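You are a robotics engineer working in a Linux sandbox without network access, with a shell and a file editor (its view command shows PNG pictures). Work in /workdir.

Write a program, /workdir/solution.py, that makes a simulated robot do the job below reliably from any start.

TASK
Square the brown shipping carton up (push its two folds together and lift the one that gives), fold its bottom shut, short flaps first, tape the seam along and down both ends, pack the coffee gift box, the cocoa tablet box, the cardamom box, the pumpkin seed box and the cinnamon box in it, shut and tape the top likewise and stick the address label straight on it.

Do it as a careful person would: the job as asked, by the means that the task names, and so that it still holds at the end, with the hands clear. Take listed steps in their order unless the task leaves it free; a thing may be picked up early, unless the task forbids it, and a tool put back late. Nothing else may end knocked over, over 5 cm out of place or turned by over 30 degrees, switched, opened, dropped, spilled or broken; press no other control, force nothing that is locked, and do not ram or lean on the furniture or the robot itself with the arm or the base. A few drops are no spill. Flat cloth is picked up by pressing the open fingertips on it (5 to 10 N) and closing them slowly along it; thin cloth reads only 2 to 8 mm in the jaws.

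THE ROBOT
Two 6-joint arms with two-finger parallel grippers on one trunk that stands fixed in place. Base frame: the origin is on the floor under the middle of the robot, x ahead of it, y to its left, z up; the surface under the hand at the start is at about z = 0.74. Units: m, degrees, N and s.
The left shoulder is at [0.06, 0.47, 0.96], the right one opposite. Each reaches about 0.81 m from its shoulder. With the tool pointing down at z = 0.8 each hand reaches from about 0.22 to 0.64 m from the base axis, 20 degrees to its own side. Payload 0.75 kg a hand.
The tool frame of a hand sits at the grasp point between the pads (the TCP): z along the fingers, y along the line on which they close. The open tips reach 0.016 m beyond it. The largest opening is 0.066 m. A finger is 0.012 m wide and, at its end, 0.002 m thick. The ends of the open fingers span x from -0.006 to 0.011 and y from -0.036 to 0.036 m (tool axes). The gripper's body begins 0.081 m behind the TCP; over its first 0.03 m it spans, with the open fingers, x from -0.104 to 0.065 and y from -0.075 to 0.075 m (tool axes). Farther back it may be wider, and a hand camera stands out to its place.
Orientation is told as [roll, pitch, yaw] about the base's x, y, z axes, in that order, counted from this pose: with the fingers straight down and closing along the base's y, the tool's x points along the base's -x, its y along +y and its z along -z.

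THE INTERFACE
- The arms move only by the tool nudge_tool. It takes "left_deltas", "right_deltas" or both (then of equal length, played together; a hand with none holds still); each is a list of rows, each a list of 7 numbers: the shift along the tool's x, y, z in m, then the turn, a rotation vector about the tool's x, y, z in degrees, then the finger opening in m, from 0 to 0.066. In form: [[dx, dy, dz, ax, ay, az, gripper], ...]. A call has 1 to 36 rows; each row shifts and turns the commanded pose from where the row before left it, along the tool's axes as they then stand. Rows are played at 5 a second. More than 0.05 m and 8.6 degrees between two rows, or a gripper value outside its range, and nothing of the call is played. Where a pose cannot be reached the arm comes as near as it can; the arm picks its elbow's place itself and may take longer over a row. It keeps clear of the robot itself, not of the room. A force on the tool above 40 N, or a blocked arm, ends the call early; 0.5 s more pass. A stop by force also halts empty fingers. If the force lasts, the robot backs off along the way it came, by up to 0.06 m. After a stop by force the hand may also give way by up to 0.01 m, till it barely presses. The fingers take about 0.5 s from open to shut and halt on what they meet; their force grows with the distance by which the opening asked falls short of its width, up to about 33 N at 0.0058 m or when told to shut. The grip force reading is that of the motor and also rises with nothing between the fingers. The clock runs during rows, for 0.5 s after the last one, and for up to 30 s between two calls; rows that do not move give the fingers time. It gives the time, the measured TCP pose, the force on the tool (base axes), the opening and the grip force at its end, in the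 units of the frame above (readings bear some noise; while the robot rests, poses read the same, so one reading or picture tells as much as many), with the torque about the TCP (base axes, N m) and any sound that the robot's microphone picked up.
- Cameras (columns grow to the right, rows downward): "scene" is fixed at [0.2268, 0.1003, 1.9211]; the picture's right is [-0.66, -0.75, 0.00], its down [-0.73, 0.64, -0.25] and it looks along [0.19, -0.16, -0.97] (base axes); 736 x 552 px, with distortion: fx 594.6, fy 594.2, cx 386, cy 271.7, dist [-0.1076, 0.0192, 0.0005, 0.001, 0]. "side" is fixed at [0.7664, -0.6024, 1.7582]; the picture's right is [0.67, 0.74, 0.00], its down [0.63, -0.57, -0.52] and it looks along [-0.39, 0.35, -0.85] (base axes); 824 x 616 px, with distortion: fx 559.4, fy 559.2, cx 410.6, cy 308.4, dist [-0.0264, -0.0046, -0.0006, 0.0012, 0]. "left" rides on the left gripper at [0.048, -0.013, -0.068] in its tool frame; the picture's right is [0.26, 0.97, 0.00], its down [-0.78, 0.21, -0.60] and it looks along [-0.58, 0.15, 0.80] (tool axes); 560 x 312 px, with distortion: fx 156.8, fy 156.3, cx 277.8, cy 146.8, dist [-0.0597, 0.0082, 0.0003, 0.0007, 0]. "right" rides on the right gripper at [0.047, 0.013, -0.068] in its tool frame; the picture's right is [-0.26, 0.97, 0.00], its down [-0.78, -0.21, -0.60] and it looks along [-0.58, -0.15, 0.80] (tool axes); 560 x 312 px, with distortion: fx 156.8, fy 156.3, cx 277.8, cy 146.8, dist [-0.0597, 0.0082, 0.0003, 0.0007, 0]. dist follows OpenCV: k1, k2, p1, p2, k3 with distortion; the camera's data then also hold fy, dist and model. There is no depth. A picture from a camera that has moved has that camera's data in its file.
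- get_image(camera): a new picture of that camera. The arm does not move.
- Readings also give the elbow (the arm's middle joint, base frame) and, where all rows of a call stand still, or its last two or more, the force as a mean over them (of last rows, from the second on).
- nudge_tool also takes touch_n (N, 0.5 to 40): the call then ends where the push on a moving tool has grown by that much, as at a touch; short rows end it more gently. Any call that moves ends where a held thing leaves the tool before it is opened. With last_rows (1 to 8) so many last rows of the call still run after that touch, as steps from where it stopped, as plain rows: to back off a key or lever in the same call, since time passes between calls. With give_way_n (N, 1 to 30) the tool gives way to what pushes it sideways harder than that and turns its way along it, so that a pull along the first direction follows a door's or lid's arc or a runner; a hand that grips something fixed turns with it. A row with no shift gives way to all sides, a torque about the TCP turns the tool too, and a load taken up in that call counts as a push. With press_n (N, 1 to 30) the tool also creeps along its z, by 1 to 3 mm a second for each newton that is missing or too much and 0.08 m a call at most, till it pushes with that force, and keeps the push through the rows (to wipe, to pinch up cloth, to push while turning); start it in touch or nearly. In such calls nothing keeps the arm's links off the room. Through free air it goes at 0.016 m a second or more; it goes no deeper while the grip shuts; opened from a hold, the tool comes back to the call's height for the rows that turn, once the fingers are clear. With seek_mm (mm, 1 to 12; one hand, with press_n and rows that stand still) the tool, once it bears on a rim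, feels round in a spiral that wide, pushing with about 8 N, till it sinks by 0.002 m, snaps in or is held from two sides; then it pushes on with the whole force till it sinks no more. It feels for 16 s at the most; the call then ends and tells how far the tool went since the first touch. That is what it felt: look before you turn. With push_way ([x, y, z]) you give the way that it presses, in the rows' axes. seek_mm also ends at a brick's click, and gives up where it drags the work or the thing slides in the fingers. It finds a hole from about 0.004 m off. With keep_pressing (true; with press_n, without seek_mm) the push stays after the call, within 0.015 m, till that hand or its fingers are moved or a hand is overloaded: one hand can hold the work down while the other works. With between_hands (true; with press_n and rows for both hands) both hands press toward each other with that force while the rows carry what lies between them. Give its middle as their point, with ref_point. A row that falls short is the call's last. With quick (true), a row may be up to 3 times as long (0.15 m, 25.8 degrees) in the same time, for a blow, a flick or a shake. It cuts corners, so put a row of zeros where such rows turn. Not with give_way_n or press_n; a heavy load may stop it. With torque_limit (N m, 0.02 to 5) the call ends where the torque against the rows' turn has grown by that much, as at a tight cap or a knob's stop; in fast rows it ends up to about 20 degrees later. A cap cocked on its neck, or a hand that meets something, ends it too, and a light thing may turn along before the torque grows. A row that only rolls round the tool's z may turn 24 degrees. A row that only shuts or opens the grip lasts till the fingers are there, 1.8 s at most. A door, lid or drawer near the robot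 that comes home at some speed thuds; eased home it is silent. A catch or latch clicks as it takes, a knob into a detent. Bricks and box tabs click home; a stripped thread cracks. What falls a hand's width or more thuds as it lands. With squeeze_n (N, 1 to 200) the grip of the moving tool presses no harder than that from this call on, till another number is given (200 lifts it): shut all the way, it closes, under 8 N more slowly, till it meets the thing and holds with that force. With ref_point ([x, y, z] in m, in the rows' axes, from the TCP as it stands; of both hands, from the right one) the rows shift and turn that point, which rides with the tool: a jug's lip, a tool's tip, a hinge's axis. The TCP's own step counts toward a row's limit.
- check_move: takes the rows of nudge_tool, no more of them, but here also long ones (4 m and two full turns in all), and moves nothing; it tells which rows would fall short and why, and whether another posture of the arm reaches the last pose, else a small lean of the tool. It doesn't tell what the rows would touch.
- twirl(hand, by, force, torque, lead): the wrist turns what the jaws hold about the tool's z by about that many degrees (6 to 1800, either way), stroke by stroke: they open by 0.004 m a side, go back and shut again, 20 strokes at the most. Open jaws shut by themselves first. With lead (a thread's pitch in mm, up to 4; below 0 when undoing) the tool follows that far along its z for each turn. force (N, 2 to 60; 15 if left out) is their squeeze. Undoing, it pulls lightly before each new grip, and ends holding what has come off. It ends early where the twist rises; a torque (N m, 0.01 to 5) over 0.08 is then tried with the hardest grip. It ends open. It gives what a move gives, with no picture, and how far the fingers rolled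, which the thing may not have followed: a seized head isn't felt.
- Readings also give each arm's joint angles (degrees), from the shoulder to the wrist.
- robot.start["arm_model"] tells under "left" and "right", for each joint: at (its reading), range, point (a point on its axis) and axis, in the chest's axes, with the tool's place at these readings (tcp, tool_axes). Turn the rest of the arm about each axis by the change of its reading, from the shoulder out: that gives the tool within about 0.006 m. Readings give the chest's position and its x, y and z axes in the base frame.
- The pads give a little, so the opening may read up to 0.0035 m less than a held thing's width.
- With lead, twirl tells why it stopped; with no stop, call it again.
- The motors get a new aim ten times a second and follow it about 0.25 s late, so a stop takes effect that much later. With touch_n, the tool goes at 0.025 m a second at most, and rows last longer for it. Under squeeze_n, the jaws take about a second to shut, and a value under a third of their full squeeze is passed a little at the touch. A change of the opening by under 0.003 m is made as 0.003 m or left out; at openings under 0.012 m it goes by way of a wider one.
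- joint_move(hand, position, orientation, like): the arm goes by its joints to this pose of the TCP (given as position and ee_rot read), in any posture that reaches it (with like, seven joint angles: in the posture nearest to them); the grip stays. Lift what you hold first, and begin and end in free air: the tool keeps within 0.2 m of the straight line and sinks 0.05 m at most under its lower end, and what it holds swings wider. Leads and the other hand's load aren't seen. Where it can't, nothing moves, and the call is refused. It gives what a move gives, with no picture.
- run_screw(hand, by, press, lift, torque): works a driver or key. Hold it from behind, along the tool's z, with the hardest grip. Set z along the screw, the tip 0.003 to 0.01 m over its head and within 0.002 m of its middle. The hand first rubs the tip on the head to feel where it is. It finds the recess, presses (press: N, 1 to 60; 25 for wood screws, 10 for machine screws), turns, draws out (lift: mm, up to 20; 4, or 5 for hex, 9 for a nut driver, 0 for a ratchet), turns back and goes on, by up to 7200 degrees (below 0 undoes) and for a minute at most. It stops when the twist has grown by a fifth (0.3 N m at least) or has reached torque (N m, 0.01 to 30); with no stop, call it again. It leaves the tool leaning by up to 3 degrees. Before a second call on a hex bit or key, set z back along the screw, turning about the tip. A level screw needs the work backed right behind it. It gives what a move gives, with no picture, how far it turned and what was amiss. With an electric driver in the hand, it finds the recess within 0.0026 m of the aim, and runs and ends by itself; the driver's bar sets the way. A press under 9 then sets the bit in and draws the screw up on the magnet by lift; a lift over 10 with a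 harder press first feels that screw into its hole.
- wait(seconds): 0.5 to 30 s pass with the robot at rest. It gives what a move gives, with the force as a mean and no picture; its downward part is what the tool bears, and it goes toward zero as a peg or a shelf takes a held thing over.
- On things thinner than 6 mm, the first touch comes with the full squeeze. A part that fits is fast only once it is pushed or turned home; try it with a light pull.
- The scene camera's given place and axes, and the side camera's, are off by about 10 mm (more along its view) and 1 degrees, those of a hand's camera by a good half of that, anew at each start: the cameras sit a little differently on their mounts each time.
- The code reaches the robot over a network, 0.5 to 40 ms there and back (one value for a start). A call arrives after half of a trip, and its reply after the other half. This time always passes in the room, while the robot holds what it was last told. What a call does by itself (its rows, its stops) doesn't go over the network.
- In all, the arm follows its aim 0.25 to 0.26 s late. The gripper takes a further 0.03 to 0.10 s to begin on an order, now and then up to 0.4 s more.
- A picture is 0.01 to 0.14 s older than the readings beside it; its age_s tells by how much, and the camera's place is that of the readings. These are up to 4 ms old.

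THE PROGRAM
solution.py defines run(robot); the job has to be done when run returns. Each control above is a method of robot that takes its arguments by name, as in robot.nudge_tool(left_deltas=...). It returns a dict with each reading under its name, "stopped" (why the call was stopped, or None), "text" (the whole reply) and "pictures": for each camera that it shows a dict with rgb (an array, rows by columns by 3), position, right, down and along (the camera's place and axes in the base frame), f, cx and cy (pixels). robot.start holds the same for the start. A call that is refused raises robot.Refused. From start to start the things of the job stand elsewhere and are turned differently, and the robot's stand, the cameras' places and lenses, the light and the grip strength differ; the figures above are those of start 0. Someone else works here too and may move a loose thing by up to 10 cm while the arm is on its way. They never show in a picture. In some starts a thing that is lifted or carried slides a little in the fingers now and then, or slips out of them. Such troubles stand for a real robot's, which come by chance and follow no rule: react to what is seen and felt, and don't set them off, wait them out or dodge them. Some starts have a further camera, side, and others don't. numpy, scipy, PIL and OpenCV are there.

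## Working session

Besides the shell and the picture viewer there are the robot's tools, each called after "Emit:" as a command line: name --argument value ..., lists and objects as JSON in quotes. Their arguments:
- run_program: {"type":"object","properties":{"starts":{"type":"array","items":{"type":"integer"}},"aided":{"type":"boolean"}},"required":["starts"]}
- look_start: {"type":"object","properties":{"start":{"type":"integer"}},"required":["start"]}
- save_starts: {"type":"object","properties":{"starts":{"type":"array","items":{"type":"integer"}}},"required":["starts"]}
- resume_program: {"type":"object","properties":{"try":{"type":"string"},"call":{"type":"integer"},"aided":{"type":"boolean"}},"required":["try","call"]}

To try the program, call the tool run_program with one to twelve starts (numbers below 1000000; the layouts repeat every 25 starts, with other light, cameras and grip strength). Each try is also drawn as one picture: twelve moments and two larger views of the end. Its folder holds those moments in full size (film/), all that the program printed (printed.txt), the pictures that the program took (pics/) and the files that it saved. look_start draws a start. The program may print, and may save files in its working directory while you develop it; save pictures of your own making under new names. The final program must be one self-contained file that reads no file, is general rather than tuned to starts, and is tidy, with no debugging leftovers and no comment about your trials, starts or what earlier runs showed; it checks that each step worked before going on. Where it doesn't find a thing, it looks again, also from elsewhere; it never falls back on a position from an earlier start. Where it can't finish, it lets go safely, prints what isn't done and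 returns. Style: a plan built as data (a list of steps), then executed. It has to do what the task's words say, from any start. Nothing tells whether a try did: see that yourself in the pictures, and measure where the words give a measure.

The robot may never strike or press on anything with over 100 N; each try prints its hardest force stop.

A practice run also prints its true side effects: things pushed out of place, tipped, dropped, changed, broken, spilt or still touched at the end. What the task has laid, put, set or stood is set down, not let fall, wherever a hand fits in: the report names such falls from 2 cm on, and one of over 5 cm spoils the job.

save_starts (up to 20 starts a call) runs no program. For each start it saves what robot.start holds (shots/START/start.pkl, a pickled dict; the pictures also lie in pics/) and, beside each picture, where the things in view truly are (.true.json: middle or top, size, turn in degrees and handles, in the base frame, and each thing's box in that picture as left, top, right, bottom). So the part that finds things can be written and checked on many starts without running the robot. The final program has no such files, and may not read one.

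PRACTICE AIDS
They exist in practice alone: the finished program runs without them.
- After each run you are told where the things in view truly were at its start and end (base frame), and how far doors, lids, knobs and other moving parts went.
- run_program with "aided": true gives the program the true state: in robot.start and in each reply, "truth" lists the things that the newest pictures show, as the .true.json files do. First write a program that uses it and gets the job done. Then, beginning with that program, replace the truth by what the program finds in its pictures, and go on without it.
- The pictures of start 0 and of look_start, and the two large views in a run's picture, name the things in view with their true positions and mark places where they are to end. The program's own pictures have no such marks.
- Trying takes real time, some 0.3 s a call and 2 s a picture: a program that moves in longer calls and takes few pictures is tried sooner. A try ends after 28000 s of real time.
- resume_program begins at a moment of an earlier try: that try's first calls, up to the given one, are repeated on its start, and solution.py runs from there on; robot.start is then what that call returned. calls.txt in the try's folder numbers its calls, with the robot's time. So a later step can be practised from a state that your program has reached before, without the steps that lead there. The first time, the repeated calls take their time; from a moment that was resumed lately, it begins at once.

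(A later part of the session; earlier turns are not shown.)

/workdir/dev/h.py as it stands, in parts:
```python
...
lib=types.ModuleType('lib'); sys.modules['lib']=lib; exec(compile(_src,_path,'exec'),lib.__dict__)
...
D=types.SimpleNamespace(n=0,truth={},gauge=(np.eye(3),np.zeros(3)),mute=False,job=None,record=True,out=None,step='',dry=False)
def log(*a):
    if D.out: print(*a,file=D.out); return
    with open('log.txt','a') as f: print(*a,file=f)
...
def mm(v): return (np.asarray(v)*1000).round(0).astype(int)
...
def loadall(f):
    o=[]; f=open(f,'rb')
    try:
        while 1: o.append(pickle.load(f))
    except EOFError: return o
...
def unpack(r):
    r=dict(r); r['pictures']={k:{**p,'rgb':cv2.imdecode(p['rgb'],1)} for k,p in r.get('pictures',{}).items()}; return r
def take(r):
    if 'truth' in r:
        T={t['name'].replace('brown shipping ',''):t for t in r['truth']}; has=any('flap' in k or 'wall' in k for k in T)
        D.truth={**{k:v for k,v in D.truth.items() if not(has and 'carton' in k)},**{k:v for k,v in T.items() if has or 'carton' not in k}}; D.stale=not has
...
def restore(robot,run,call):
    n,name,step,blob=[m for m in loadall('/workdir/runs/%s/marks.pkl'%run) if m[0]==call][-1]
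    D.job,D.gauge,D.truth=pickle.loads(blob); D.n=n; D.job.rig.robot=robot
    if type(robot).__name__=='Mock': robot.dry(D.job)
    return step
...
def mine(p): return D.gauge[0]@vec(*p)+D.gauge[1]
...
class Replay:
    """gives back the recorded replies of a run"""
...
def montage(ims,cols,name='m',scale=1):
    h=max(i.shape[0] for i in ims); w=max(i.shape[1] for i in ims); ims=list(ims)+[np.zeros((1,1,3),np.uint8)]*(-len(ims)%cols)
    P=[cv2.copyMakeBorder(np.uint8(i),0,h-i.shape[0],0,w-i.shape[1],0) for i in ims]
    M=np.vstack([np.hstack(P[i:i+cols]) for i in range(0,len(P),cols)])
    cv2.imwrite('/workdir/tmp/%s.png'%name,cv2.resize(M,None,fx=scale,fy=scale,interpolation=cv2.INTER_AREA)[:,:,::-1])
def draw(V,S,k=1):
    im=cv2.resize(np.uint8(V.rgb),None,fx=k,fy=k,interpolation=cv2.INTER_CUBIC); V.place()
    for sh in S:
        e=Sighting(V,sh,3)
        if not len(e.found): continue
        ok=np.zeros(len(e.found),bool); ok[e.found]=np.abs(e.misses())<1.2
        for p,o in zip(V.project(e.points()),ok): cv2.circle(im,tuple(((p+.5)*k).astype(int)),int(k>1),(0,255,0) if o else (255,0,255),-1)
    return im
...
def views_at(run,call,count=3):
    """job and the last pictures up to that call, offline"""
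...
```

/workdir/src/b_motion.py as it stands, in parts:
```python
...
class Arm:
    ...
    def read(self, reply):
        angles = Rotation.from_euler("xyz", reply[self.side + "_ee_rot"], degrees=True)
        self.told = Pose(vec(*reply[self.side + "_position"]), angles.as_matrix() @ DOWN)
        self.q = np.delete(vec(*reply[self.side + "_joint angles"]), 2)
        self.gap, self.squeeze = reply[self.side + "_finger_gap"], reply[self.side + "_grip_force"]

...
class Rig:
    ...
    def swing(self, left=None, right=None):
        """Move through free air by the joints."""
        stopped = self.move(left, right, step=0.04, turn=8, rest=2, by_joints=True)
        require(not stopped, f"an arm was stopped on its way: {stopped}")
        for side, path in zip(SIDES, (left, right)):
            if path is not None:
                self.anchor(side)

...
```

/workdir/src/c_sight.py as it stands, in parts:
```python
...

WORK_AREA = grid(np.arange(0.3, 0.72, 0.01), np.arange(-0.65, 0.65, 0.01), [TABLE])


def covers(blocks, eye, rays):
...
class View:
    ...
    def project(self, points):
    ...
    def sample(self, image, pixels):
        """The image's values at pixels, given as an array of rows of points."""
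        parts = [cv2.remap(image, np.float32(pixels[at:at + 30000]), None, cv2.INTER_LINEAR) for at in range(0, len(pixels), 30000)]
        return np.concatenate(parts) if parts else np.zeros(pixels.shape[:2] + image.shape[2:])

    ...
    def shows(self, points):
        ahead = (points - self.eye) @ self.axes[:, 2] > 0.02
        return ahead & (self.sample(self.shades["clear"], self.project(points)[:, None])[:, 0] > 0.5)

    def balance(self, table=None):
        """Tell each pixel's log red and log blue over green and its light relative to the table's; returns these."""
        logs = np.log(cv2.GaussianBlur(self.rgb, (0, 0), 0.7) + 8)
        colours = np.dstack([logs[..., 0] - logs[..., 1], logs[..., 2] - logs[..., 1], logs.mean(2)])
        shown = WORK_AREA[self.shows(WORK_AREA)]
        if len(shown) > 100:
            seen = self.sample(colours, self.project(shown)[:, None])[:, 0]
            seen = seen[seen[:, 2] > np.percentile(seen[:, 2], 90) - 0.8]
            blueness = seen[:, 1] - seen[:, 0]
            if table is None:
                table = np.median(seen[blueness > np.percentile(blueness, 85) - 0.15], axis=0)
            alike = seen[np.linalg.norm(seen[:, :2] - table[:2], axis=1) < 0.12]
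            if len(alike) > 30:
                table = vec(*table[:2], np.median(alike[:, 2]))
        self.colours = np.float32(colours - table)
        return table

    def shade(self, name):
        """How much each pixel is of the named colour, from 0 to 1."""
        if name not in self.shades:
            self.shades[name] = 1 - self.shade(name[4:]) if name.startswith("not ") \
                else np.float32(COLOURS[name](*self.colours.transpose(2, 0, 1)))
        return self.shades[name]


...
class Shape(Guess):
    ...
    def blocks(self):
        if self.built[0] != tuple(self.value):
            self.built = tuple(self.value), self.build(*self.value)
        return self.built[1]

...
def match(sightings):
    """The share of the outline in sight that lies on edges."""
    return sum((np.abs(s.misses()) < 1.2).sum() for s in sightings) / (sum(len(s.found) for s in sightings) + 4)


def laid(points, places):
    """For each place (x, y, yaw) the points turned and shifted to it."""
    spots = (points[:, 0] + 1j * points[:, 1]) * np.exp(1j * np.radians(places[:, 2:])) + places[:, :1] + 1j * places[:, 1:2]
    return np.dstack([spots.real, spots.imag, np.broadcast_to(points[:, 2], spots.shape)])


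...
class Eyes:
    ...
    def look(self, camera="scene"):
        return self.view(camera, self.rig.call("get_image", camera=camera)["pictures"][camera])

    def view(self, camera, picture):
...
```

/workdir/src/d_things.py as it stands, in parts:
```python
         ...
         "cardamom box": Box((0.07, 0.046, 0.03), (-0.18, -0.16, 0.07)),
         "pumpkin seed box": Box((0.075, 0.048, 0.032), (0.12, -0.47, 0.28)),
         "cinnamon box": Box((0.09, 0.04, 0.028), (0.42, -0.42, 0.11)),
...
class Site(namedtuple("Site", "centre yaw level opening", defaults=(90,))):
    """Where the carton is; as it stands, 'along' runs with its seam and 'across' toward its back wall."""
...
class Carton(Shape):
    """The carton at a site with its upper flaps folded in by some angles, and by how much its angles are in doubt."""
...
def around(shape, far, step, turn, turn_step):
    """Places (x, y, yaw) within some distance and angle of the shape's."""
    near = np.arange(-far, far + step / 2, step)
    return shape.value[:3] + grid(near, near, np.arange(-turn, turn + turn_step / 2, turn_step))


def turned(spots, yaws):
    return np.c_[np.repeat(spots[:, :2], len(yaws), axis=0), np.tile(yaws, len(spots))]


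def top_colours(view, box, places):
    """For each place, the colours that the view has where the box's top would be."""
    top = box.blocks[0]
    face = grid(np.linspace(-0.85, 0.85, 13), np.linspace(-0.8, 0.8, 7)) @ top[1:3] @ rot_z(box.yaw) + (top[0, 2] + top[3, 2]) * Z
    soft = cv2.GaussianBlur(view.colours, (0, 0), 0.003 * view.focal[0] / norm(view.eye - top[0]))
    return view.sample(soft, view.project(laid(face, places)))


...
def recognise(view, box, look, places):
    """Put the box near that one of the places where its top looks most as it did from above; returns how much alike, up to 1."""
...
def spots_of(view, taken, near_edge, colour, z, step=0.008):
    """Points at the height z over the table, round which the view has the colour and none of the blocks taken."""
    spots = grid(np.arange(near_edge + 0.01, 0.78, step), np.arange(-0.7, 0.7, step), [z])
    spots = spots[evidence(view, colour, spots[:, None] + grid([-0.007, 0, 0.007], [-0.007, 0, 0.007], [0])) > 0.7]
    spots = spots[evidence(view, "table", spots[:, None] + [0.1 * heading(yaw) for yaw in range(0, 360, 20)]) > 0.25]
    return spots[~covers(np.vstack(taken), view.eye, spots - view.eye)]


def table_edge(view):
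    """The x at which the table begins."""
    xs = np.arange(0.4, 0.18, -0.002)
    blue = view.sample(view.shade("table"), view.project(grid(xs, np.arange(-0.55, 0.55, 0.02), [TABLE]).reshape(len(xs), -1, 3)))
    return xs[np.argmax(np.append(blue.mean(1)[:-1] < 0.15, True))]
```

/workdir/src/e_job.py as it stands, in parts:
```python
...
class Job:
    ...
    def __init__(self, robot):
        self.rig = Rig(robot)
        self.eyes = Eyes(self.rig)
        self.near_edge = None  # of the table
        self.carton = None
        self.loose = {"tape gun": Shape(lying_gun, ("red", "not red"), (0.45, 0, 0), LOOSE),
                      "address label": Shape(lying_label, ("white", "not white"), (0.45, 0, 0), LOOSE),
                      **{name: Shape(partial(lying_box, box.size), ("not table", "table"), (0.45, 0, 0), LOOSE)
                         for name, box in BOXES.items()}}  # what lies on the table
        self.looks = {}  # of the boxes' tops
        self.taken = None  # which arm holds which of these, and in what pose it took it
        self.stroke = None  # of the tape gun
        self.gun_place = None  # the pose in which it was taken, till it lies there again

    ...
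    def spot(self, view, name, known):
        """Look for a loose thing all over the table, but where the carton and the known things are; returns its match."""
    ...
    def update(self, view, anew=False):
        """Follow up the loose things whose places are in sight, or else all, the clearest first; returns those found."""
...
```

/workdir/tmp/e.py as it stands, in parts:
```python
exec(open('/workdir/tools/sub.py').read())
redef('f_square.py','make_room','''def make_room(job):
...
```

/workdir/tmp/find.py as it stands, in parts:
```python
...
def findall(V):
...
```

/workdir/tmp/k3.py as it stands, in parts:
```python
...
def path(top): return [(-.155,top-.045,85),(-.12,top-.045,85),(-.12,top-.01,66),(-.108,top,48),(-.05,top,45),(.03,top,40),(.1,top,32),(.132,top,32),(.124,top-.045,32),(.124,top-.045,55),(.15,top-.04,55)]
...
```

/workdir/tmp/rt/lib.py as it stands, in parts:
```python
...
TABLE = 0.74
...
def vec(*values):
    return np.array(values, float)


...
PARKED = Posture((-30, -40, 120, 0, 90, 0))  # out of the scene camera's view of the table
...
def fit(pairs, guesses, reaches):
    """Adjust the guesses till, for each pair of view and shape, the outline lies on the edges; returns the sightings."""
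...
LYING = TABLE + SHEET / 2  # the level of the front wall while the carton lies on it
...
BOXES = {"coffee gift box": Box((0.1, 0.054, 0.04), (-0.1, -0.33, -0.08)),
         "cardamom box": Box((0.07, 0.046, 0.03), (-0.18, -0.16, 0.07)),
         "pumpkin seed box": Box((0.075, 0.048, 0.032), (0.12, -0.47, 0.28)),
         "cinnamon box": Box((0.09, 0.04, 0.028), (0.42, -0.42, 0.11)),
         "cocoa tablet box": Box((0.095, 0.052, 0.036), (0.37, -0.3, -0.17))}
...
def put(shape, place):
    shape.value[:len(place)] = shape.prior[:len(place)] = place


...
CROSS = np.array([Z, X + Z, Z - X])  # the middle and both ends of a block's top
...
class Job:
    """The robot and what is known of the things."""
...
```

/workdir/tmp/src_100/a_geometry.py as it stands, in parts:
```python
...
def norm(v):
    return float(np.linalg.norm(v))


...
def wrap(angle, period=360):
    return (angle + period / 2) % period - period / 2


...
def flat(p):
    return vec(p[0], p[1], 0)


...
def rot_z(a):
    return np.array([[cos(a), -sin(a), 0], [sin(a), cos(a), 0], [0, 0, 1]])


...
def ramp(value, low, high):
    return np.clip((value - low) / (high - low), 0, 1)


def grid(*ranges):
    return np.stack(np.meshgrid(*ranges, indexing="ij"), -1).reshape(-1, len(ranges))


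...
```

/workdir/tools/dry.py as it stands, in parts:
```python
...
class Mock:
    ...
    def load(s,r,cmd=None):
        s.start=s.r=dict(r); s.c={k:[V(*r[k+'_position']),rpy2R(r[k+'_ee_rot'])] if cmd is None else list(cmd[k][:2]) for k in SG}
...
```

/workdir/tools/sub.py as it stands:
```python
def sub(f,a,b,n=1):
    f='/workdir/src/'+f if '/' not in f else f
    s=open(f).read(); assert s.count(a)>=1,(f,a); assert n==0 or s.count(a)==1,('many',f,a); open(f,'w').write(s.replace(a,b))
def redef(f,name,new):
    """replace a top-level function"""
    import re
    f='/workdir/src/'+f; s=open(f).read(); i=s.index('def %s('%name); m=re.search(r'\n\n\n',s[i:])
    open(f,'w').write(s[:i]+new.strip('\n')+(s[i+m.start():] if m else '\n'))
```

```bash
cd /workdir; cat > tmp/p20.py <<'E'
import sys; sys.path.insert(0,'/workdir/dev')
from h import *
D.record=False
for n,name,step,blob in loadall('runs/114_start20/marks.pkl'):
    job,g,T=pickle.loads(blob)
    if n in(31,188,204,217,239,252): print(n,name,*['%s %s %.0f'%(k[:4],mm(s.value[:2]),s.value[2]) for k,s in job.loose.items()])
job,V=views_at('114_start20',204,3)
restore(None,'114_start20',204); job=D.job
a=draw(V[0],list(job.loose.values()),2)
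montage([a],1)
E
python tmp/p20.py
```

```text
31 make_room tape [ 390 -291] 7 addr [573 371] 180 coff [377 314] -3 card [556 497] 65 pump [450   0] 0 cinn [ 559 -435] 176 coco [360 400] 0
31 open_carton tape [ 390 -291] 7 addr [573 371] 180 coff [377 314] -3 card [556 497] 65 pump [450   0] 0 cinn [ 559 -435] 176 coco [360 400] 0
188 roll_carton tape [ 389 -292] 5 addr [573 371] 180 coff [376 314] -2 card [556 497] 65 pump [450   0] 0 cinn [ 559 -435] 176 coco [360 400] 0
204 roll_carton tape [ 389 -292] 5 addr [573 371] 180 coff [377 312] -4 card [556 497] 65 pump [450   0] 0 cinn [ 559 -435] 176 coco [360 400] 0
217 move_carton tape [ 389 -292] 5 addr [573 371] 180 coff [377 312] -4 card [556 497] 65 pump [450   0] 0 cinn [ 559 -435] 176 coco [360 400] 0
217 pack_box_coff tape [ 389 -292] 5 addr [573 371] 180 coff [377 312] -4 card [556 497] 65 pump [450   0] 0 cinn [ 559 -435] 176 coco [360 400] 0
239 let_go tape [ 389 -292] 5 addr [573 371] 180 coff [434 324] -3 card [556 497] 65 pump [450   0] 0 cinn [ 559 -435] 176 coco [360 400] 0
252 pack_box_coff tape [ 389 -292] 5 addr [573 371] 180 coff [434 324] -3 card [556 497] 65 pump [450   0] 0 cinn [ 559 -435] 176 coco [360 400] 0
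```

View /workdir/tmp/m.png

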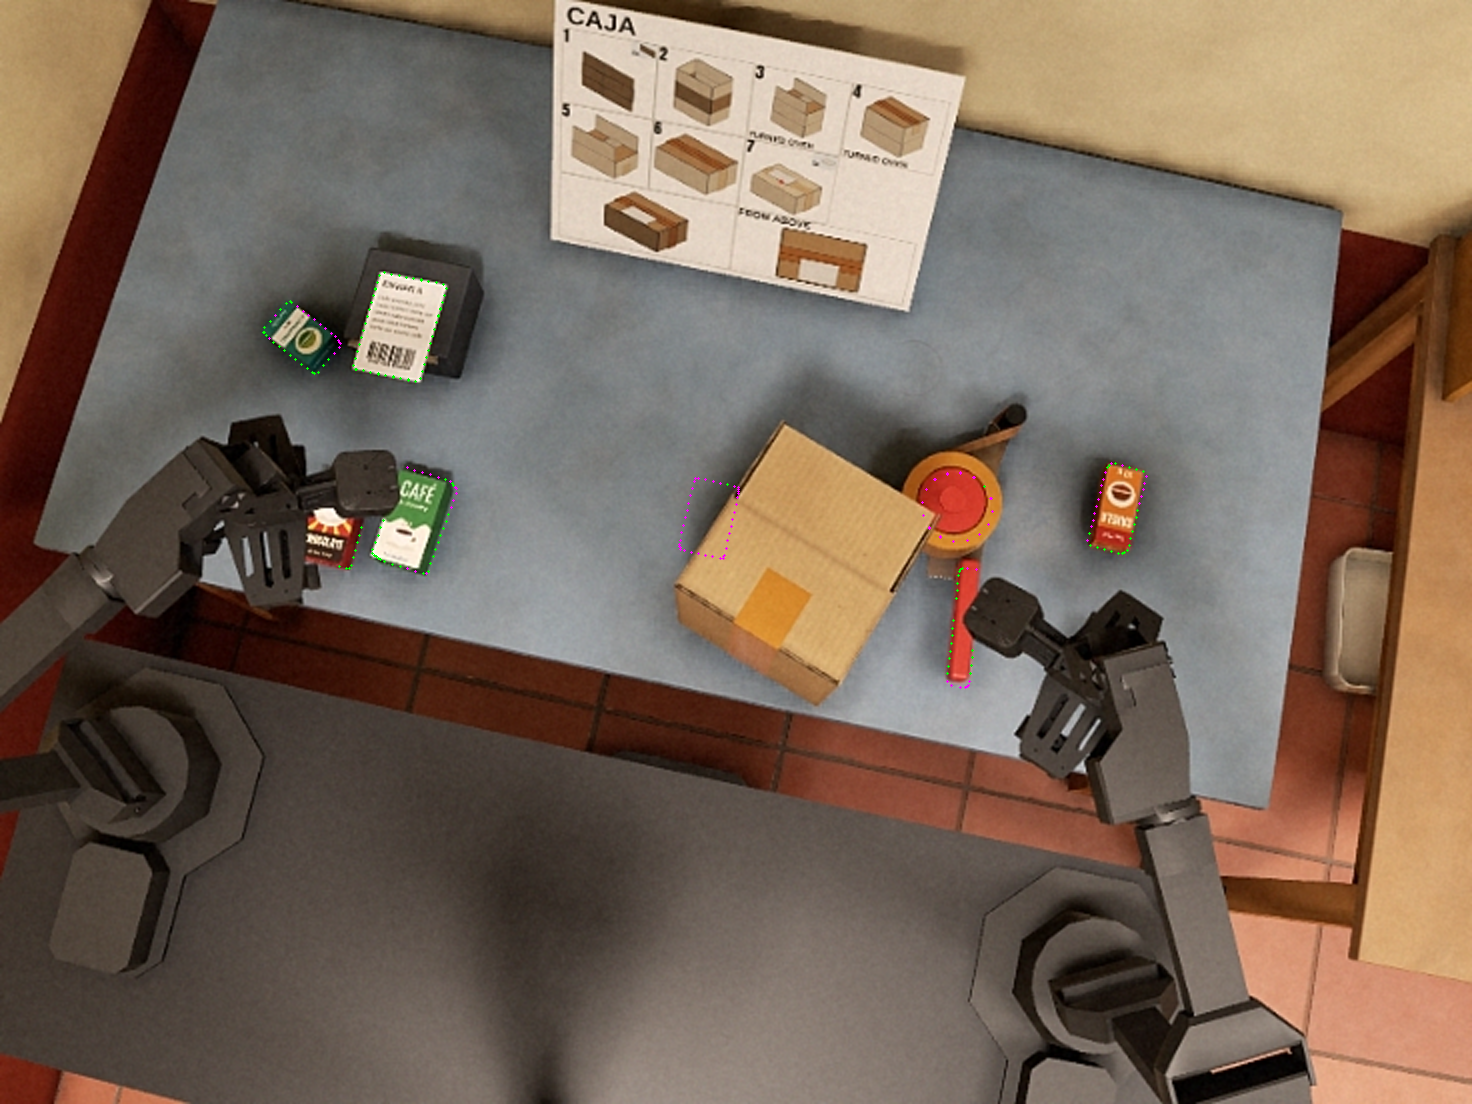

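```bash
cd /workdir; head -24 runs/114_start20/log.txt | cut -c1-200; cat > tmp/p20.py <<'E'
import sys; sys.path.insert(0,'/workdir/dev')
from h import *
R=Replay('114_start20'); D.out=open(os.devnull,'w'); job=D.job=Job(R); take(R.start)
job.rig.swing(PARKED,PARKED); v=job.eyes.look(); print(job.eyes.tables)
job.near_edge=table_edge(v); job.carton=Carton(Site(vec(.47,.115,0),0,LYING,2),wall_doubt=0); fit([(v,job.carton)],[job.carton],(20,8,4))
for n in job.loose:
    print(n,'%.2f'%job.spot(v,n,[]),job.loose[n].value.round(3),top_colours(v,job.loose[n],job.loose[n].value[None]).mean(1).round(2) if n in BOXES else '',BOXES.get(n))
sh=job.loose['pumpkin seed box']; a=draw(v,list(job.loose.values()),2); put(sh,(.386,-.446,-8)); print(match(fit([(v,sh)],[sh],(8,4,3))),sh.value,top_colours(v,sh,sh.value[None]).mean(1))
w=v.shade('table')
montage([a[:800],cv2.resize(np.uint8(np.clip(np.dstack([w]*3)*255,0,255)),None,fx=2,fy=2)[:800]],1,scale=.8)
E
python tmp/p20.py
```

```text
MARK 0 survey
  confirm 4 tape scene 0.00
  confirm 4 addr scene 0.00
  confirm 4 coff scene 0.00
  confirm 4 card scene 0.00
  confirm 4 pump scene 0.00
  confirm 4 cinn scene 0.00
  confirm 4 coco scene 0.00
  confirm 31 pump scene 0.00
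  gauge [-4 12] 0.14 edge 0.262 tape [6 0] 1.4 addr [-3 -1] 0.1 coff [ 1 -2] -0.6 card [-4 -3] -1.4 pump [ 66 444] 7.9 cinn [0 1] -3.6 coco [ 0 -2] 0.4
   left [ 0.5  0.3  0.4 -3.3  1.1  0.1] [-2  6  0] [ 0.3 -0. ] [-1 -5 -1]
   right [ 1.1  0.4 -0.3 -3.   1.4 -1.5] [ 2 12 -2] [-0.   0.2] [3 1 3]
done 27s 31 STALE th=2 o [466 127 742] yaw=0.1 tilt=0 roll=90 lag [-3 -2  3] [-2  0  0]
MARK 31 make_room
done 0s 31 STALE th=2 o [466 127 742] yaw=0.1 tilt=0 roll=90 lag [-3 -2  3] [-2  0  0]
MARK 31 open_carton
push 39 | [451 250 740] lag [ 8 26 -5] F [-2 22 -3] | [ 452 -165  740] lag [  9 -26  -9] F [  1 -21  -1]
lift 40 | [453 249 741] lag [ 6 19 -4] F [-2 14  0] | [ 451 -154  800] lag [  8 -20  -9] F [ -2 -16  -2]
wide 41 | [453 107 797] lag [ 2  5 -3] F [-6  7  0] | [ 456 -151  894] lag [ 4 -4  4] F [ 4 -2  3]
wide 41  th=99 o [466 -12 772] yaw=-0.2 tilt=15 roll=90 lag [ 2  5 -3] [ 4 -4  4]
  seen 47 [463 109] [ 0 31  0  0  0  0] err [-1  0] yaw 0.3 th 0.2 match 0.84 0.73 0.95
  seen 47 [463 109] [ 0 31  0  0  0  0] err [-1  0] yaw 0.3 th 0.2 match 0.84 0.73 0.95
  confirm 47 card scene 0.51
  confirm 47 pump scene 0.00
{'scene': array([-0.02 ,  0.008,  5.006])}
tape gun 0.91 [ 0.39  -0.258  6.111]  None
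address label 0.96 [  0.578   0.405 180.027]  None
coffee gift box 0.77 [ 0.381  0.349 -3.409] [[-0.15 -0.34  0.05]] Box(size=(0.1, 0.054, 0.04), colour=(-0.1, -0.33, -0.08))
cardamom box 0.78 [ 0.562  0.535 64.971] [[-0.23 -0.16  0.05]] Box(size=(0.07, 0.046, 0.03), colour=(-0.18, -0.16, 0.07))
pumpkin seed box 0.56 [  0.383  -0.409 169.309] [[ 0.09 -0.46  0.25]] Box(size=(0.075, 0.048, 0.032), colour=(0.12, -0.47, 0.28))
cinnamon box 0.72 [ 0.557 -0.402 -3.989] [[ 0.38 -0.44  0.06]] Box(size=(0.09, 0.04, 0.028), colour=(0.42, -0.42, 0.11))
cocoa tablet box 0.77 [0.364 0.436 0.096] [[ 0.36 -0.32 -0.15]] Box(size=(0.095, 0.052, 0.036), colour=(0.37, -0.3, -0.17))
0.1590909090909091 [  0.38    -0.4286 -11.6394] [[ 0.0488 -0.2585  0.173 ]]
```

View /workdir/tmp/m.png

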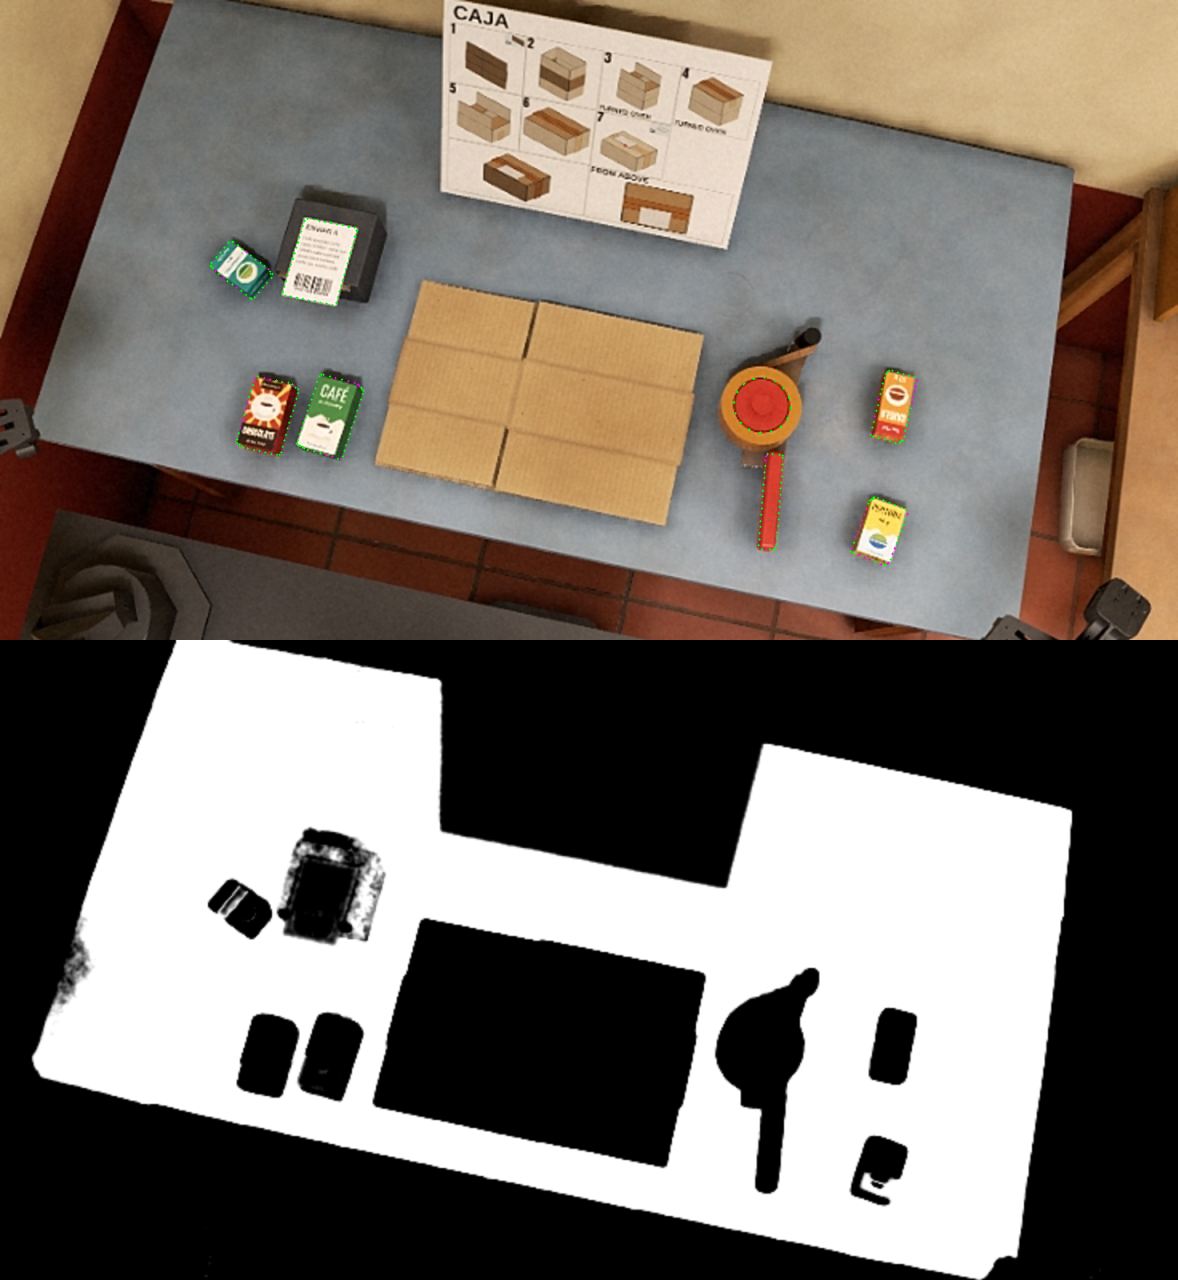

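```bash
cd /workdir; grep -E "gauge|coff|coco" runs/114_start19/log.txt | cut -c1-190; cat > tmp/p19.py <<'E'
import sys; sys.path.insert(0,'/workdir/dev')
from h import *
R=Replay('114_start19'); D.out=open(os.devnull,'w'); job=D.job=Job(R); take(R.start)
job.rig.swing(PARKED,PARKED); v=job.eyes.look(); print(job.eyes.tables)
job.near_edge=table_edge(v); job.carton=Carton(Site(vec(.475,.089,0),5,LYING,2),wall_doubt=0); fit([(v,job.carton)],[job.carton],(20,8,4))
print(job.update(v,True))
a=draw(v,list(job.loose.values()),2)
w=v.shade('table')
montage([a[:800],cv2.resize(np.uint8(np.clip(np.dstack([w]*3)*255,0,255)),None,fx=2,fy=2)[:800]],1,scale=.8)
E
python tmp/p19.py
```

```text
  confirm 4 coff scene 0.15
  confirm 4 coco scene 0.00
  gauge [1 4] -0.51 edge 0.268 tape [5 1] 0.8 addr [-2  0] -0.0 coff [-3 -1] 0.0 card [-2 -3] -2.1 pump [-1  3] -0.9 cinn [-1  4] -0.2 coco [-2 -1] 1.5
  confirm 46 coff scene 0.48
  confirm 61 coff scene 0.63
  confirm 76 coff scene 0.58
  confirm 94 coff scene 0.66
  confirm 107 coff scene 0.65
  confirm 121 coff scene 0.60
  confirm 203 coff scene 0.65
  confirm 216 coff scene 0.65
MARK 216 pack_box_coff
  confirm 218 coff scene 0.66
  confirm 222 coff hand 0.71
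  over 222 coff [549 438] 249 err [ 17 -25] 77.9 match 0.17
   coff lifted 228 hand [16 12 66] tilt 0 lag [ 1  1 -4] gap 0.0
TROUBLE 228 pack_box_coff the coffee gift box is not between the fingers
PRINT Trouble: the coffee gift box is not between the fingers
  confirm 237 coff scene 0.33
MARK 238 pack_box_coff
  confirm 240 coff scene 0.58
  confirm 244 coff hand 0.66
  over 244 coff [607 453] 346 err [39 -7] -5.2 match 0.17
   coff lifted 250 hand [32 -2 -1] tilt 1 lag [ 3 -2 -9] gap 0.0536
   coff over 253 hand [32 -3 -2] tilt 22 at [  9 -21 245] yaw 6 lag [ 1 -1  1] gap 0.0536
   coff in 254 hand [31 -3 -2] tilt 22 at [-18 -40  45] yaw 6 slid [-3  0] lag [-1  0  1] gap 0.0536
   coff down 255 hand [31 -3 -1] tilt 22 at [-19 -41  34] yaw 6 slid [-3  0] lag [-2 -1  3] gap 0.0536
   coff open 256 hand [39 -1 12] tilt 3 at [-18 -45  19] yaw 6 slid [-3  0] lag [-2 -1  3] gap 0.0659
   coff out 257 hand [ 89  52 204] tilt 3 at [-18 -45  19] yaw 6 slid [-2  0] lag [ 0  0 -7] gap 0.0659
  confirm 259 coff scene 0.00
MARK 259 pack_box_coco
  confirm 264 coco hand 0.90
  over 264 coco [450 330] 168 err [0 0] 0.0 match 0.53
   coco lifted 268 hand [ 9  1 10] tilt 1 lag [ 3  2 -5] gap 0.0515
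   coco over 270 hand [10  0 12] tilt 24 at [ 34 -19 242] yaw -1 lag [0 0 1] gap 0.0515
   coco in 271 hand [ 9  0 13] tilt 24 at [ 49 -44  57] yaw -1 slid [-9 -7] lag [-9 -2 20] gap 0.0515
   coco down 272 hand [ 9  0 12] tilt 25 at [ 44 -47  57] yaw -1 slid [-12 -10] lag [-13  -6  31] gap 0.0515
   coco open 273 hand [11 -3  4] tilt 29 at [ 55 -43  40] yaw 10 slid [-12 -10] lag [-5 -3  6] gap 0.0659
   coco out 274 hand [ 41  60 200] tilt 29 at [ 59 -41  39] yaw 7 slid [-9 -6] lag [-1  0 -5] gap 0.0659
  confirm 276 coco scene 0.00
{'scene': array([-0.0863,  0.0651,  5.24  ])}
['tape gun', 'address label', 'pumpkin seed box', 'coffee gift box', 'cinnamon box', 'cocoa tablet box', 'cardamom box']
```

View /workdir/tmp/m.png

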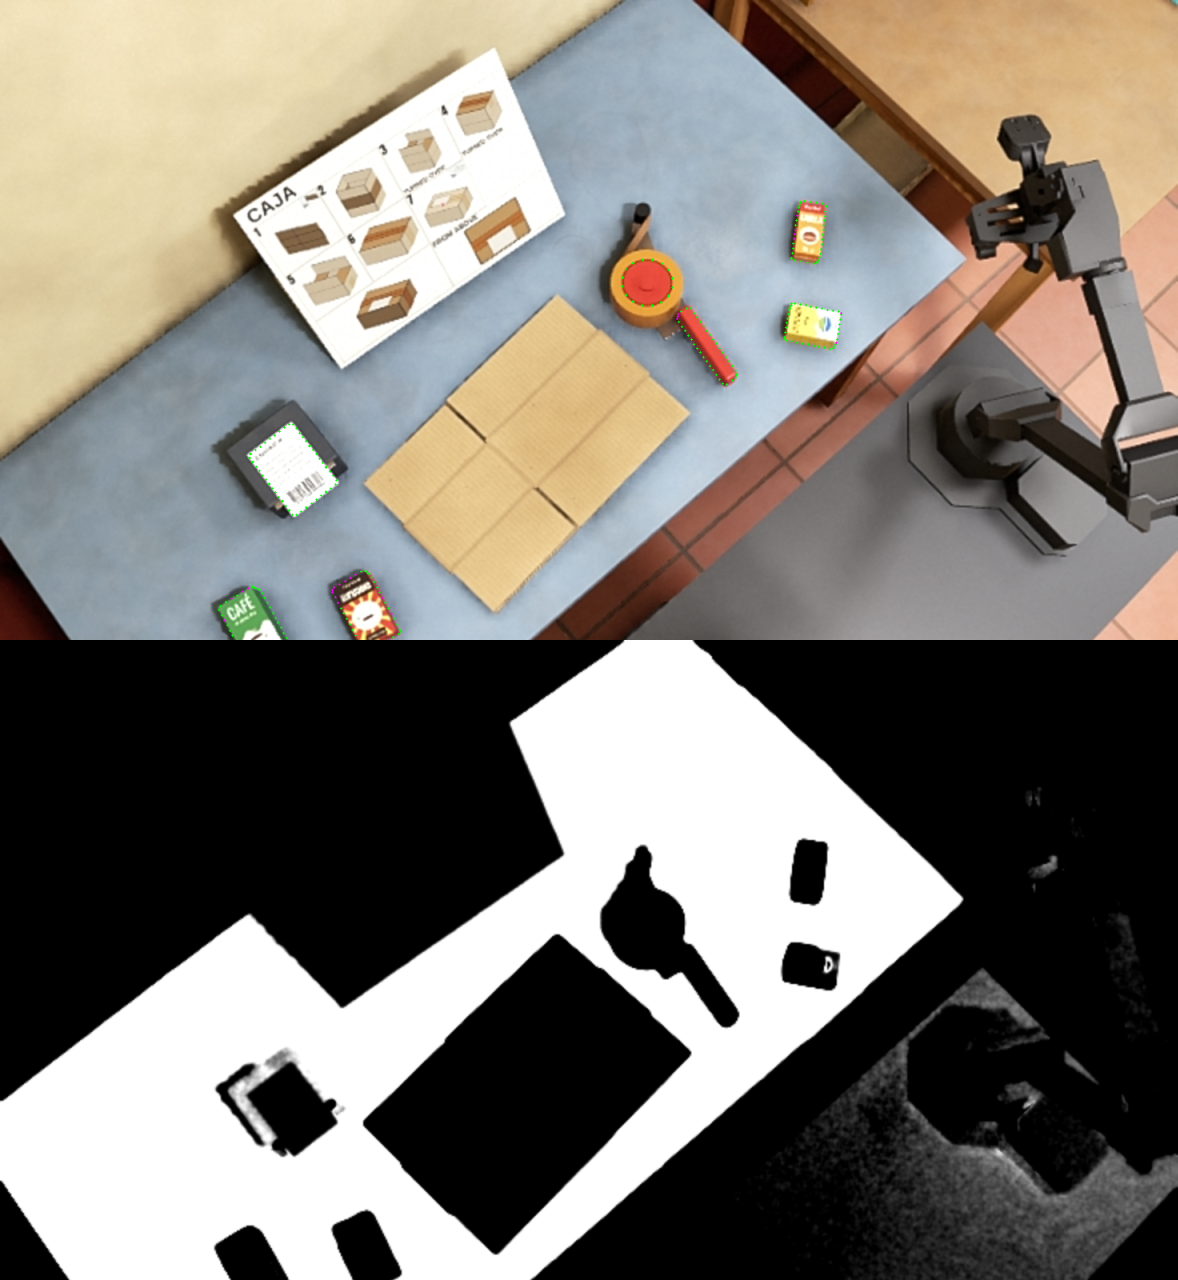

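```bash
cd /workdir; cat > tmp/mkrec.py <<'E'
"""data set for the recogniser: per run, the job after the survey, its scene view, later views and where the boxes truly are"""
import sys,warnings; sys.path.insert(0,'/workdir/dev'); warnings.simplefilter('ignore')
from h import *
D.record=False; D.out=open(os.devnull,'w'); os.makedirs('tmp/rec',exist_ok=True)
runs=[os.path.basename(d) for d in sorted(glob.glob('runs/11[124]_*'))+['runs/105_start2','runs/100_start0','runs/100_start1','runs/105_start5']]
for run in runs:
    M=loadall('runs/%s/marks.pkl'%run); n0=M[1][0]
    try: restore(None,run,n0)
    except Exception as e: print(run,e); continue
    job=D.job; T0=dict(D.truth); out=[]; first=None; scenes=0
    L=open('runs/%s/log.txt'%run).read(); hov={int(a):b for a,b in re.findall(r'confirm (\d+) (\w+) hand',L)}; ins=sorted({int(a)-2 for a in re.findall(r'seen (\d+) .*match \S+ \S+ \S+',L)})
    for n,k,r in loadall('runs/%s/replies.pkl'%run):
        if not r: continue
        if n>n0: take(r)
        if 'left_position' in r:
            for a in job.rig.arms.values(): a.read(r)
        if k!='get_image' or n<n0: continue
        (cam,p),=r['pictures'].items()
        if not(n==n0 or n in hov or n in ins[1:2]+ins[4:5]+ins[6:7] or cam=='scene' and n-0 in [h-4 for h in hov]): continue
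        still=[b for b in BOXES if b in T0 and b in D.truth and norm(vec(*D.truth[b]['centre'])-T0[b]['centre'])<.002 and norm(job.loose[b].centre-flat(mine(T0[b]['centre'])))<.012]
        where={b:mine(D.truth[b]['centre']) for b in BOXES if b in D.truth}
        site=[pickle.loads(m[3])[0].carton for m in M if m[0]>=n][:1]
        out.append(dict(n=n,cam=cam,pic=p,arms={s:(a.told,a.q,a.gap) for s,a in job.rig.arms.items()},still=still,where=where,carton=site[0] if site else job.carton,hov=hov.get(n)))
    pickle.dump((job,out),open('tmp/rec/%s.pkl'%run,'wb')); print(run,len(out),end='; ',flush=True)
E
python tmp/mkrec.py; du -sh tmp/rec
```

```text
111_start24 18; 111_start3 19; 111_start6 16; 111_start8 16; 112_start10 13; 112_start11 2; 112_start12 17; 112_start14 17; 112_start15 16; 112_start9 15; 114_start11 17; 114_start16 16; 114_start17 33; 114_start18 21; 114_start19 18; 114_start20 12; 105_start2 16; 100_start0 19; 100_start1 23; 105_start5 12; 132M	tmp/rec
```

```bash
cd /workdir; cat > tmp/evrec.py <<'E'
import sys,warnings; sys.path.insert(0,'/workdir/dev'); warnings.simplefilter('ignore')
from h import *
D.record=False; D.out=open(os.devnull,'w')
if len(sys.argv)>3: exec(open(sys.argv[3]).read(),lib.__dict__)
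res=[]
for f in sorted(glob.glob('tmp/rec/*.pkl'))[int(sys.argv[1])::int(sys.argv[2])]:
    job,items=pickle.load(open(f,'rb')); D.job=job; home={b:job.loose[b].value.copy() for b in BOXES}; looks=None; scenes=0
    for it in items:
        if it['cam']=='scene' and looks:
            scenes+=1
            if scenes not in(1,2,3,5): continue
        names=[b for b in it['still'] if it['cam']=='scene' or b[:4]==it['hov']]
        if not names: continue
        for s,a in job.rig.arms.items(): a.told,a.q,a.gap=it['arms'][s]
        v=job.eyes.view(it['cam'],unpack({'pictures':{'a':it['pic']}})['pictures']['a'])
        for b in BOXES: put(job.loose[b],home[b])
        if looks is None:
            looks={b:lib.top_colours(v,job.loose[b],job.loose[b].value[None])[0] for b in names}; continue
        for b in names:
            sh=job.loose[b]; put(sh,home[b])
            if b not in looks or not v.shows(sh.blocks[0,0]+CROSS@sh.blocks[0,1:]).all(): continue
            t=lib.recognise(v,sh,looks[b],around(sh,.012,.004,12,4)); e=norm(sh.value[:2]-home[b][:2]),abs(wrap(sh.yaw-home[b][2]))
            put(sh,home[b])
            if v.arm: P=home[b]+grid(np.arange(-.08,.081,.008),np.arange(-.08,.081,.008),np.arange(0,360,12))
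            else: P=turned(spots_of(v,[it['carton'].blocks],job.near_edge,'not table',TABLE+BOXES[b].size[2]),np.arange(0,360,12))
            d=np.linalg.norm(P[:,:2]-home[b][:2],axis=1); near=(d<.022)&(np.abs(wrap(P[:,2]-home[b][2]))<35)
            fs=[]
            for m in((d<.07)&~near,d>=.07):
                x=lib.recognise(v,sh,looks[b],P[m]); bad=norm(sh.value[:2]-home[b][:2])>.012 or abs(wrap(sh.yaw-home[b][2]))>15
                fs.append(x if bad else 0); put(sh,home[b])
            res.append((os.path.basename(f)[:-4],it['n'],'hand' if v.arm else 'scene',b[:4],t,*fs,e[0]*1000,e[1]))
pickle.dump(res,open('tmp/res%s.pkl'%sys.argv[1],'wb'))
E
cat > tmp/sumrec.py <<'E'
import pickle,numpy as np
R=pickle.load(open('tmp/res0.pkl','rb'))+pickle.load(open('tmp/res1.pkl','rb'))
for k in('scene','hand'):
    for b in('coff','coco','card','pump','cinn'):
        A=np.array([r[4:] for r in R if r[2]==k and r[3]==b])
        print(k,b,len(A),'true',np.percentile(A[:,0],[0,10,50]).round(2),'near false',np.percentile(A[:,1],[50,90,100]).round(2),'far false',np.percentile(A[:,2],[50,90,100]).round(2),'gap %.2f'%(A[:,0]-A[:,1:3].max(1)).min(),'err',A[:,3:].max(0).round(0))
print(*['%s/%d %s %s %.2f'%r[:5] for r in sorted(R,key=lambda r:r[4])[:6]],sep='; ')
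E
time (python tmp/evrec.py 0 2 & python tmp/evrec.py 1 2; wait); python tmp/sumrec.py
```

```text
scene coff 40 true [0.49 0.69 0.99] near false [0.55 0.64 0.68] far false [0.09 0.17 0.29] gap -0.14 err [7. 6.]
scene coco 28 true [0.3 0.7 1. ] near false [0.57 0.63 0.67] far false [0.19 0.24 0.37] gap -0.14 err [8. 9.]
scene card 39 true [0.35 0.81 1.  ] near false [0.33 0.45 0.46] far false [0.06 0.13 0.15] gap 0.23 err [1. 1.]
scene pump 30 true [0.97 0.99 1.  ] near false [0.75 0.83 0.83] far false [0.33 0.38 0.42] gap 0.16 err [1. 3.]
scene cinn 50 true [0.55 0.97 0.99] near false [0.26 0.39 0.4 ] far false [0.31 0.42 0.45] gap 0.30 err [3. 2.]
hand coff 17 true [0.8  0.85 0.95] near false [0.55 0.7  0.74] far false [0.45 0.53 0.57] gap 0.12 err [5. 2.]
hand coco 14 true [0.75 0.78 0.87] near false [0.46 0.52 0.59] far false [0.44 0.52 0.53] gap 0.23 err [4. 1.]
hand card 16 true [0.69 0.82 0.88] near false [0.41 0.43 0.45] far false [0.22 0.27 0.34] gap 0.35 err [4. 2.]
hand pump 17 true [0.91 0.91 0.95] near false [0.74 0.79 0.83] far false [0.37 0.52 0.56] gap 0.08 err [8. 3.]
hand cinn 15 true [0.67 0.74 0.85] near false [0.34 0.4  0.45] far false [0.35 0.4  0.45] gap 0.29 err [9. 1.]
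112_start14/119 scene coco 0.30; 114_start20/120 scene coco 0.34; 114_start19/121 scene card 0.35; 112_start9/131 scene coco 0.44; 114_start20/104 scene card 0.48; 114_start19/59 scene coff 0.49
real	4m45.383s
user	5m16.566s
sys	3m41.393s
```

```bash
cd /workdir; sed -i '1i import os; os.environ["OMP_NUM_THREADS"]=os.environ["OPENBLAS_NUM_THREADS"]="1"; os.environ["MALLOC_MMAP_THRESHOLD_"]="1000000000"' tmp/evrec.py; sed -i 's/^D.record=False; /cv2.setNumThreads(1); D.record=False; /' tmp/evrec.py
python - <<'E'
exec(open('tools/sub.py').read())
sub('c_sight.py',"""        self.colours = np.float32(colours - table)
""","""        self.colours = np.float32(colours - table)
        glare = cv2.GaussianBlur(ramp(self.rgb.max(2), 238, 252) * ramp(self.rgb.min(2), 200, 230), (0, 0), 0.7)
        self.colours[..., :2] += glare[..., None] * (WHITE - self.colours[..., :2])
""")
sub('c_sight.py',"""np.arange(-0.65, 0.65, 0.01), [TABLE])
""","""np.arange(-0.65, 0.65, 0.01), [TABLE])
WHITE = (0.11, -0.09)  # the tint that overexposed pixels have lost
""")
E
cat > tmp/v1.py <<'E'
def top_colours(view, box, places):
    top = box.blocks[0]
    face = grid(np.linspace(-0.85, 0.85, 13), np.linspace(-0.8, 0.8, 7)) @ top[1:3] @ rot_z(box.yaw) + (top[0, 2] + top[3, 2]) * Z
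    soft = cv2.GaussianBlur(np.dstack([view.colours, view.shade("table")]), (0, 0), 0.0025 * view.focal[0] / norm(view.eye - top[0]))
    return view.sample(soft, view.project(laid(face, places)))

def correlation(colours, look, parts):
    seen, known = (x.reshape(len(x), parts, -1, 3) for x in (colours, look[None]))
    seen, known = (x - x.mean(2, keepdims=True) for x in (seen, known))
    return (seen * known).sum((1, 2, 3)) / np.sqrt((seen ** 2).sum((1, 2, 3)) * (known ** 2).sum() + 1e-3)

def recognise(view, box, look, places):
    if not len(places):
        return 0
    for step in (0.003, 0.001, 0.001):
        colours = top_colours(view, box, places)
        alike = np.maximum(correlation(colours[..., :3], look[:, :3], 1), 0) * np.maximum(correlation(colours[..., :3], look[:, :3], 13), 0)**.5
        alike *= ramp((colours - look)[..., 3].mean(1), 0.35, 0.08)
        if not view.arm:
            alike *= ramp(np.linalg.norm((colours - look).mean(1)[:, :2], axis=1), 0.45, 0.2)
        put(box, places[np.argmax(alike)])
        places = around(box, 2 * step, step, 2000 * step, 1000 * step)
    return alike.max()
E
export MALLOC_MMAP_THRESHOLD_=1000000000 MALLOC_TRIM_THRESHOLD_=1000000000; time (python tmp/evrec.py 0 2 tmp/v1.py & python tmp/evrec.py 1 2 tmp/v1.py; wait); python tmp/sumrec.py
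```

```text
scene coff 40 true [0.59 0.96 0.99] near false [0.2  0.33 0.44] far false [0.18 0.25 0.38] gap 0.32 err [4. 2.]
scene coco 28 true [0.84 0.95 1.  ] near false [0.55 0.62 0.65] far false [0.28 0.3  0.36] gap 0.21 err [1. 1.]
scene card 39 true [0.9  0.97 1.  ] near false [0.37 0.46 0.49] far false [0.24 0.35 0.4 ] gap 0.50 err [0. 1.]
scene pump 30 true [0.81 0.82 1.  ] near false [0.35 0.48 0.58] far false [0.41 0.45 0.5 ] gap 0.41 err [3. 3.]
scene cinn 50 true [0.97 0.98 0.99] near false [0.29 0.35 0.36] far false [0.29 0.4  0.41] gap 0.58 err [0. 0.]
hand coff 17 true [0.81 0.82 0.94] near false [0.28 0.55 0.65] far false [0.21 0.29 0.38] gap 0.18 err [5. 2.]
hand coco 14 true [0.76 0.78 0.86] near false [0.36 0.43 0.46] far false [0.13 0.21 0.29] gap 0.41 err [5. 1.]
hand card 16 true [0.72 0.84 0.9 ] near false [0.33 0.39 0.44] far false [0.14 0.19 0.2 ] gap 0.28 err [4. 1.]
hand pump 17 true [0.8  0.82 0.9 ] near false [0.37 0.5  0.55] far false [0.24 0.29 0.31] gap 0.37 err [7. 4.]
hand cinn 15 true [0.72 0.75 0.84] near false [0.14 0.16 0.24] far false [0.07 0.19 0.21] gap 0.57 err [9. 1.]
114_start20/219 scene coff 0.59; 112_start9/321 hand cinn 0.72; 100_start1/286 hand card 0.72; 112_start14/307 hand cinn 0.73; 112_start10/213 scene coff 0.75; 114_start17/249 hand coco 0.76
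real	3m39.814s
user	6m50.195s
sys	0m11.417s
```

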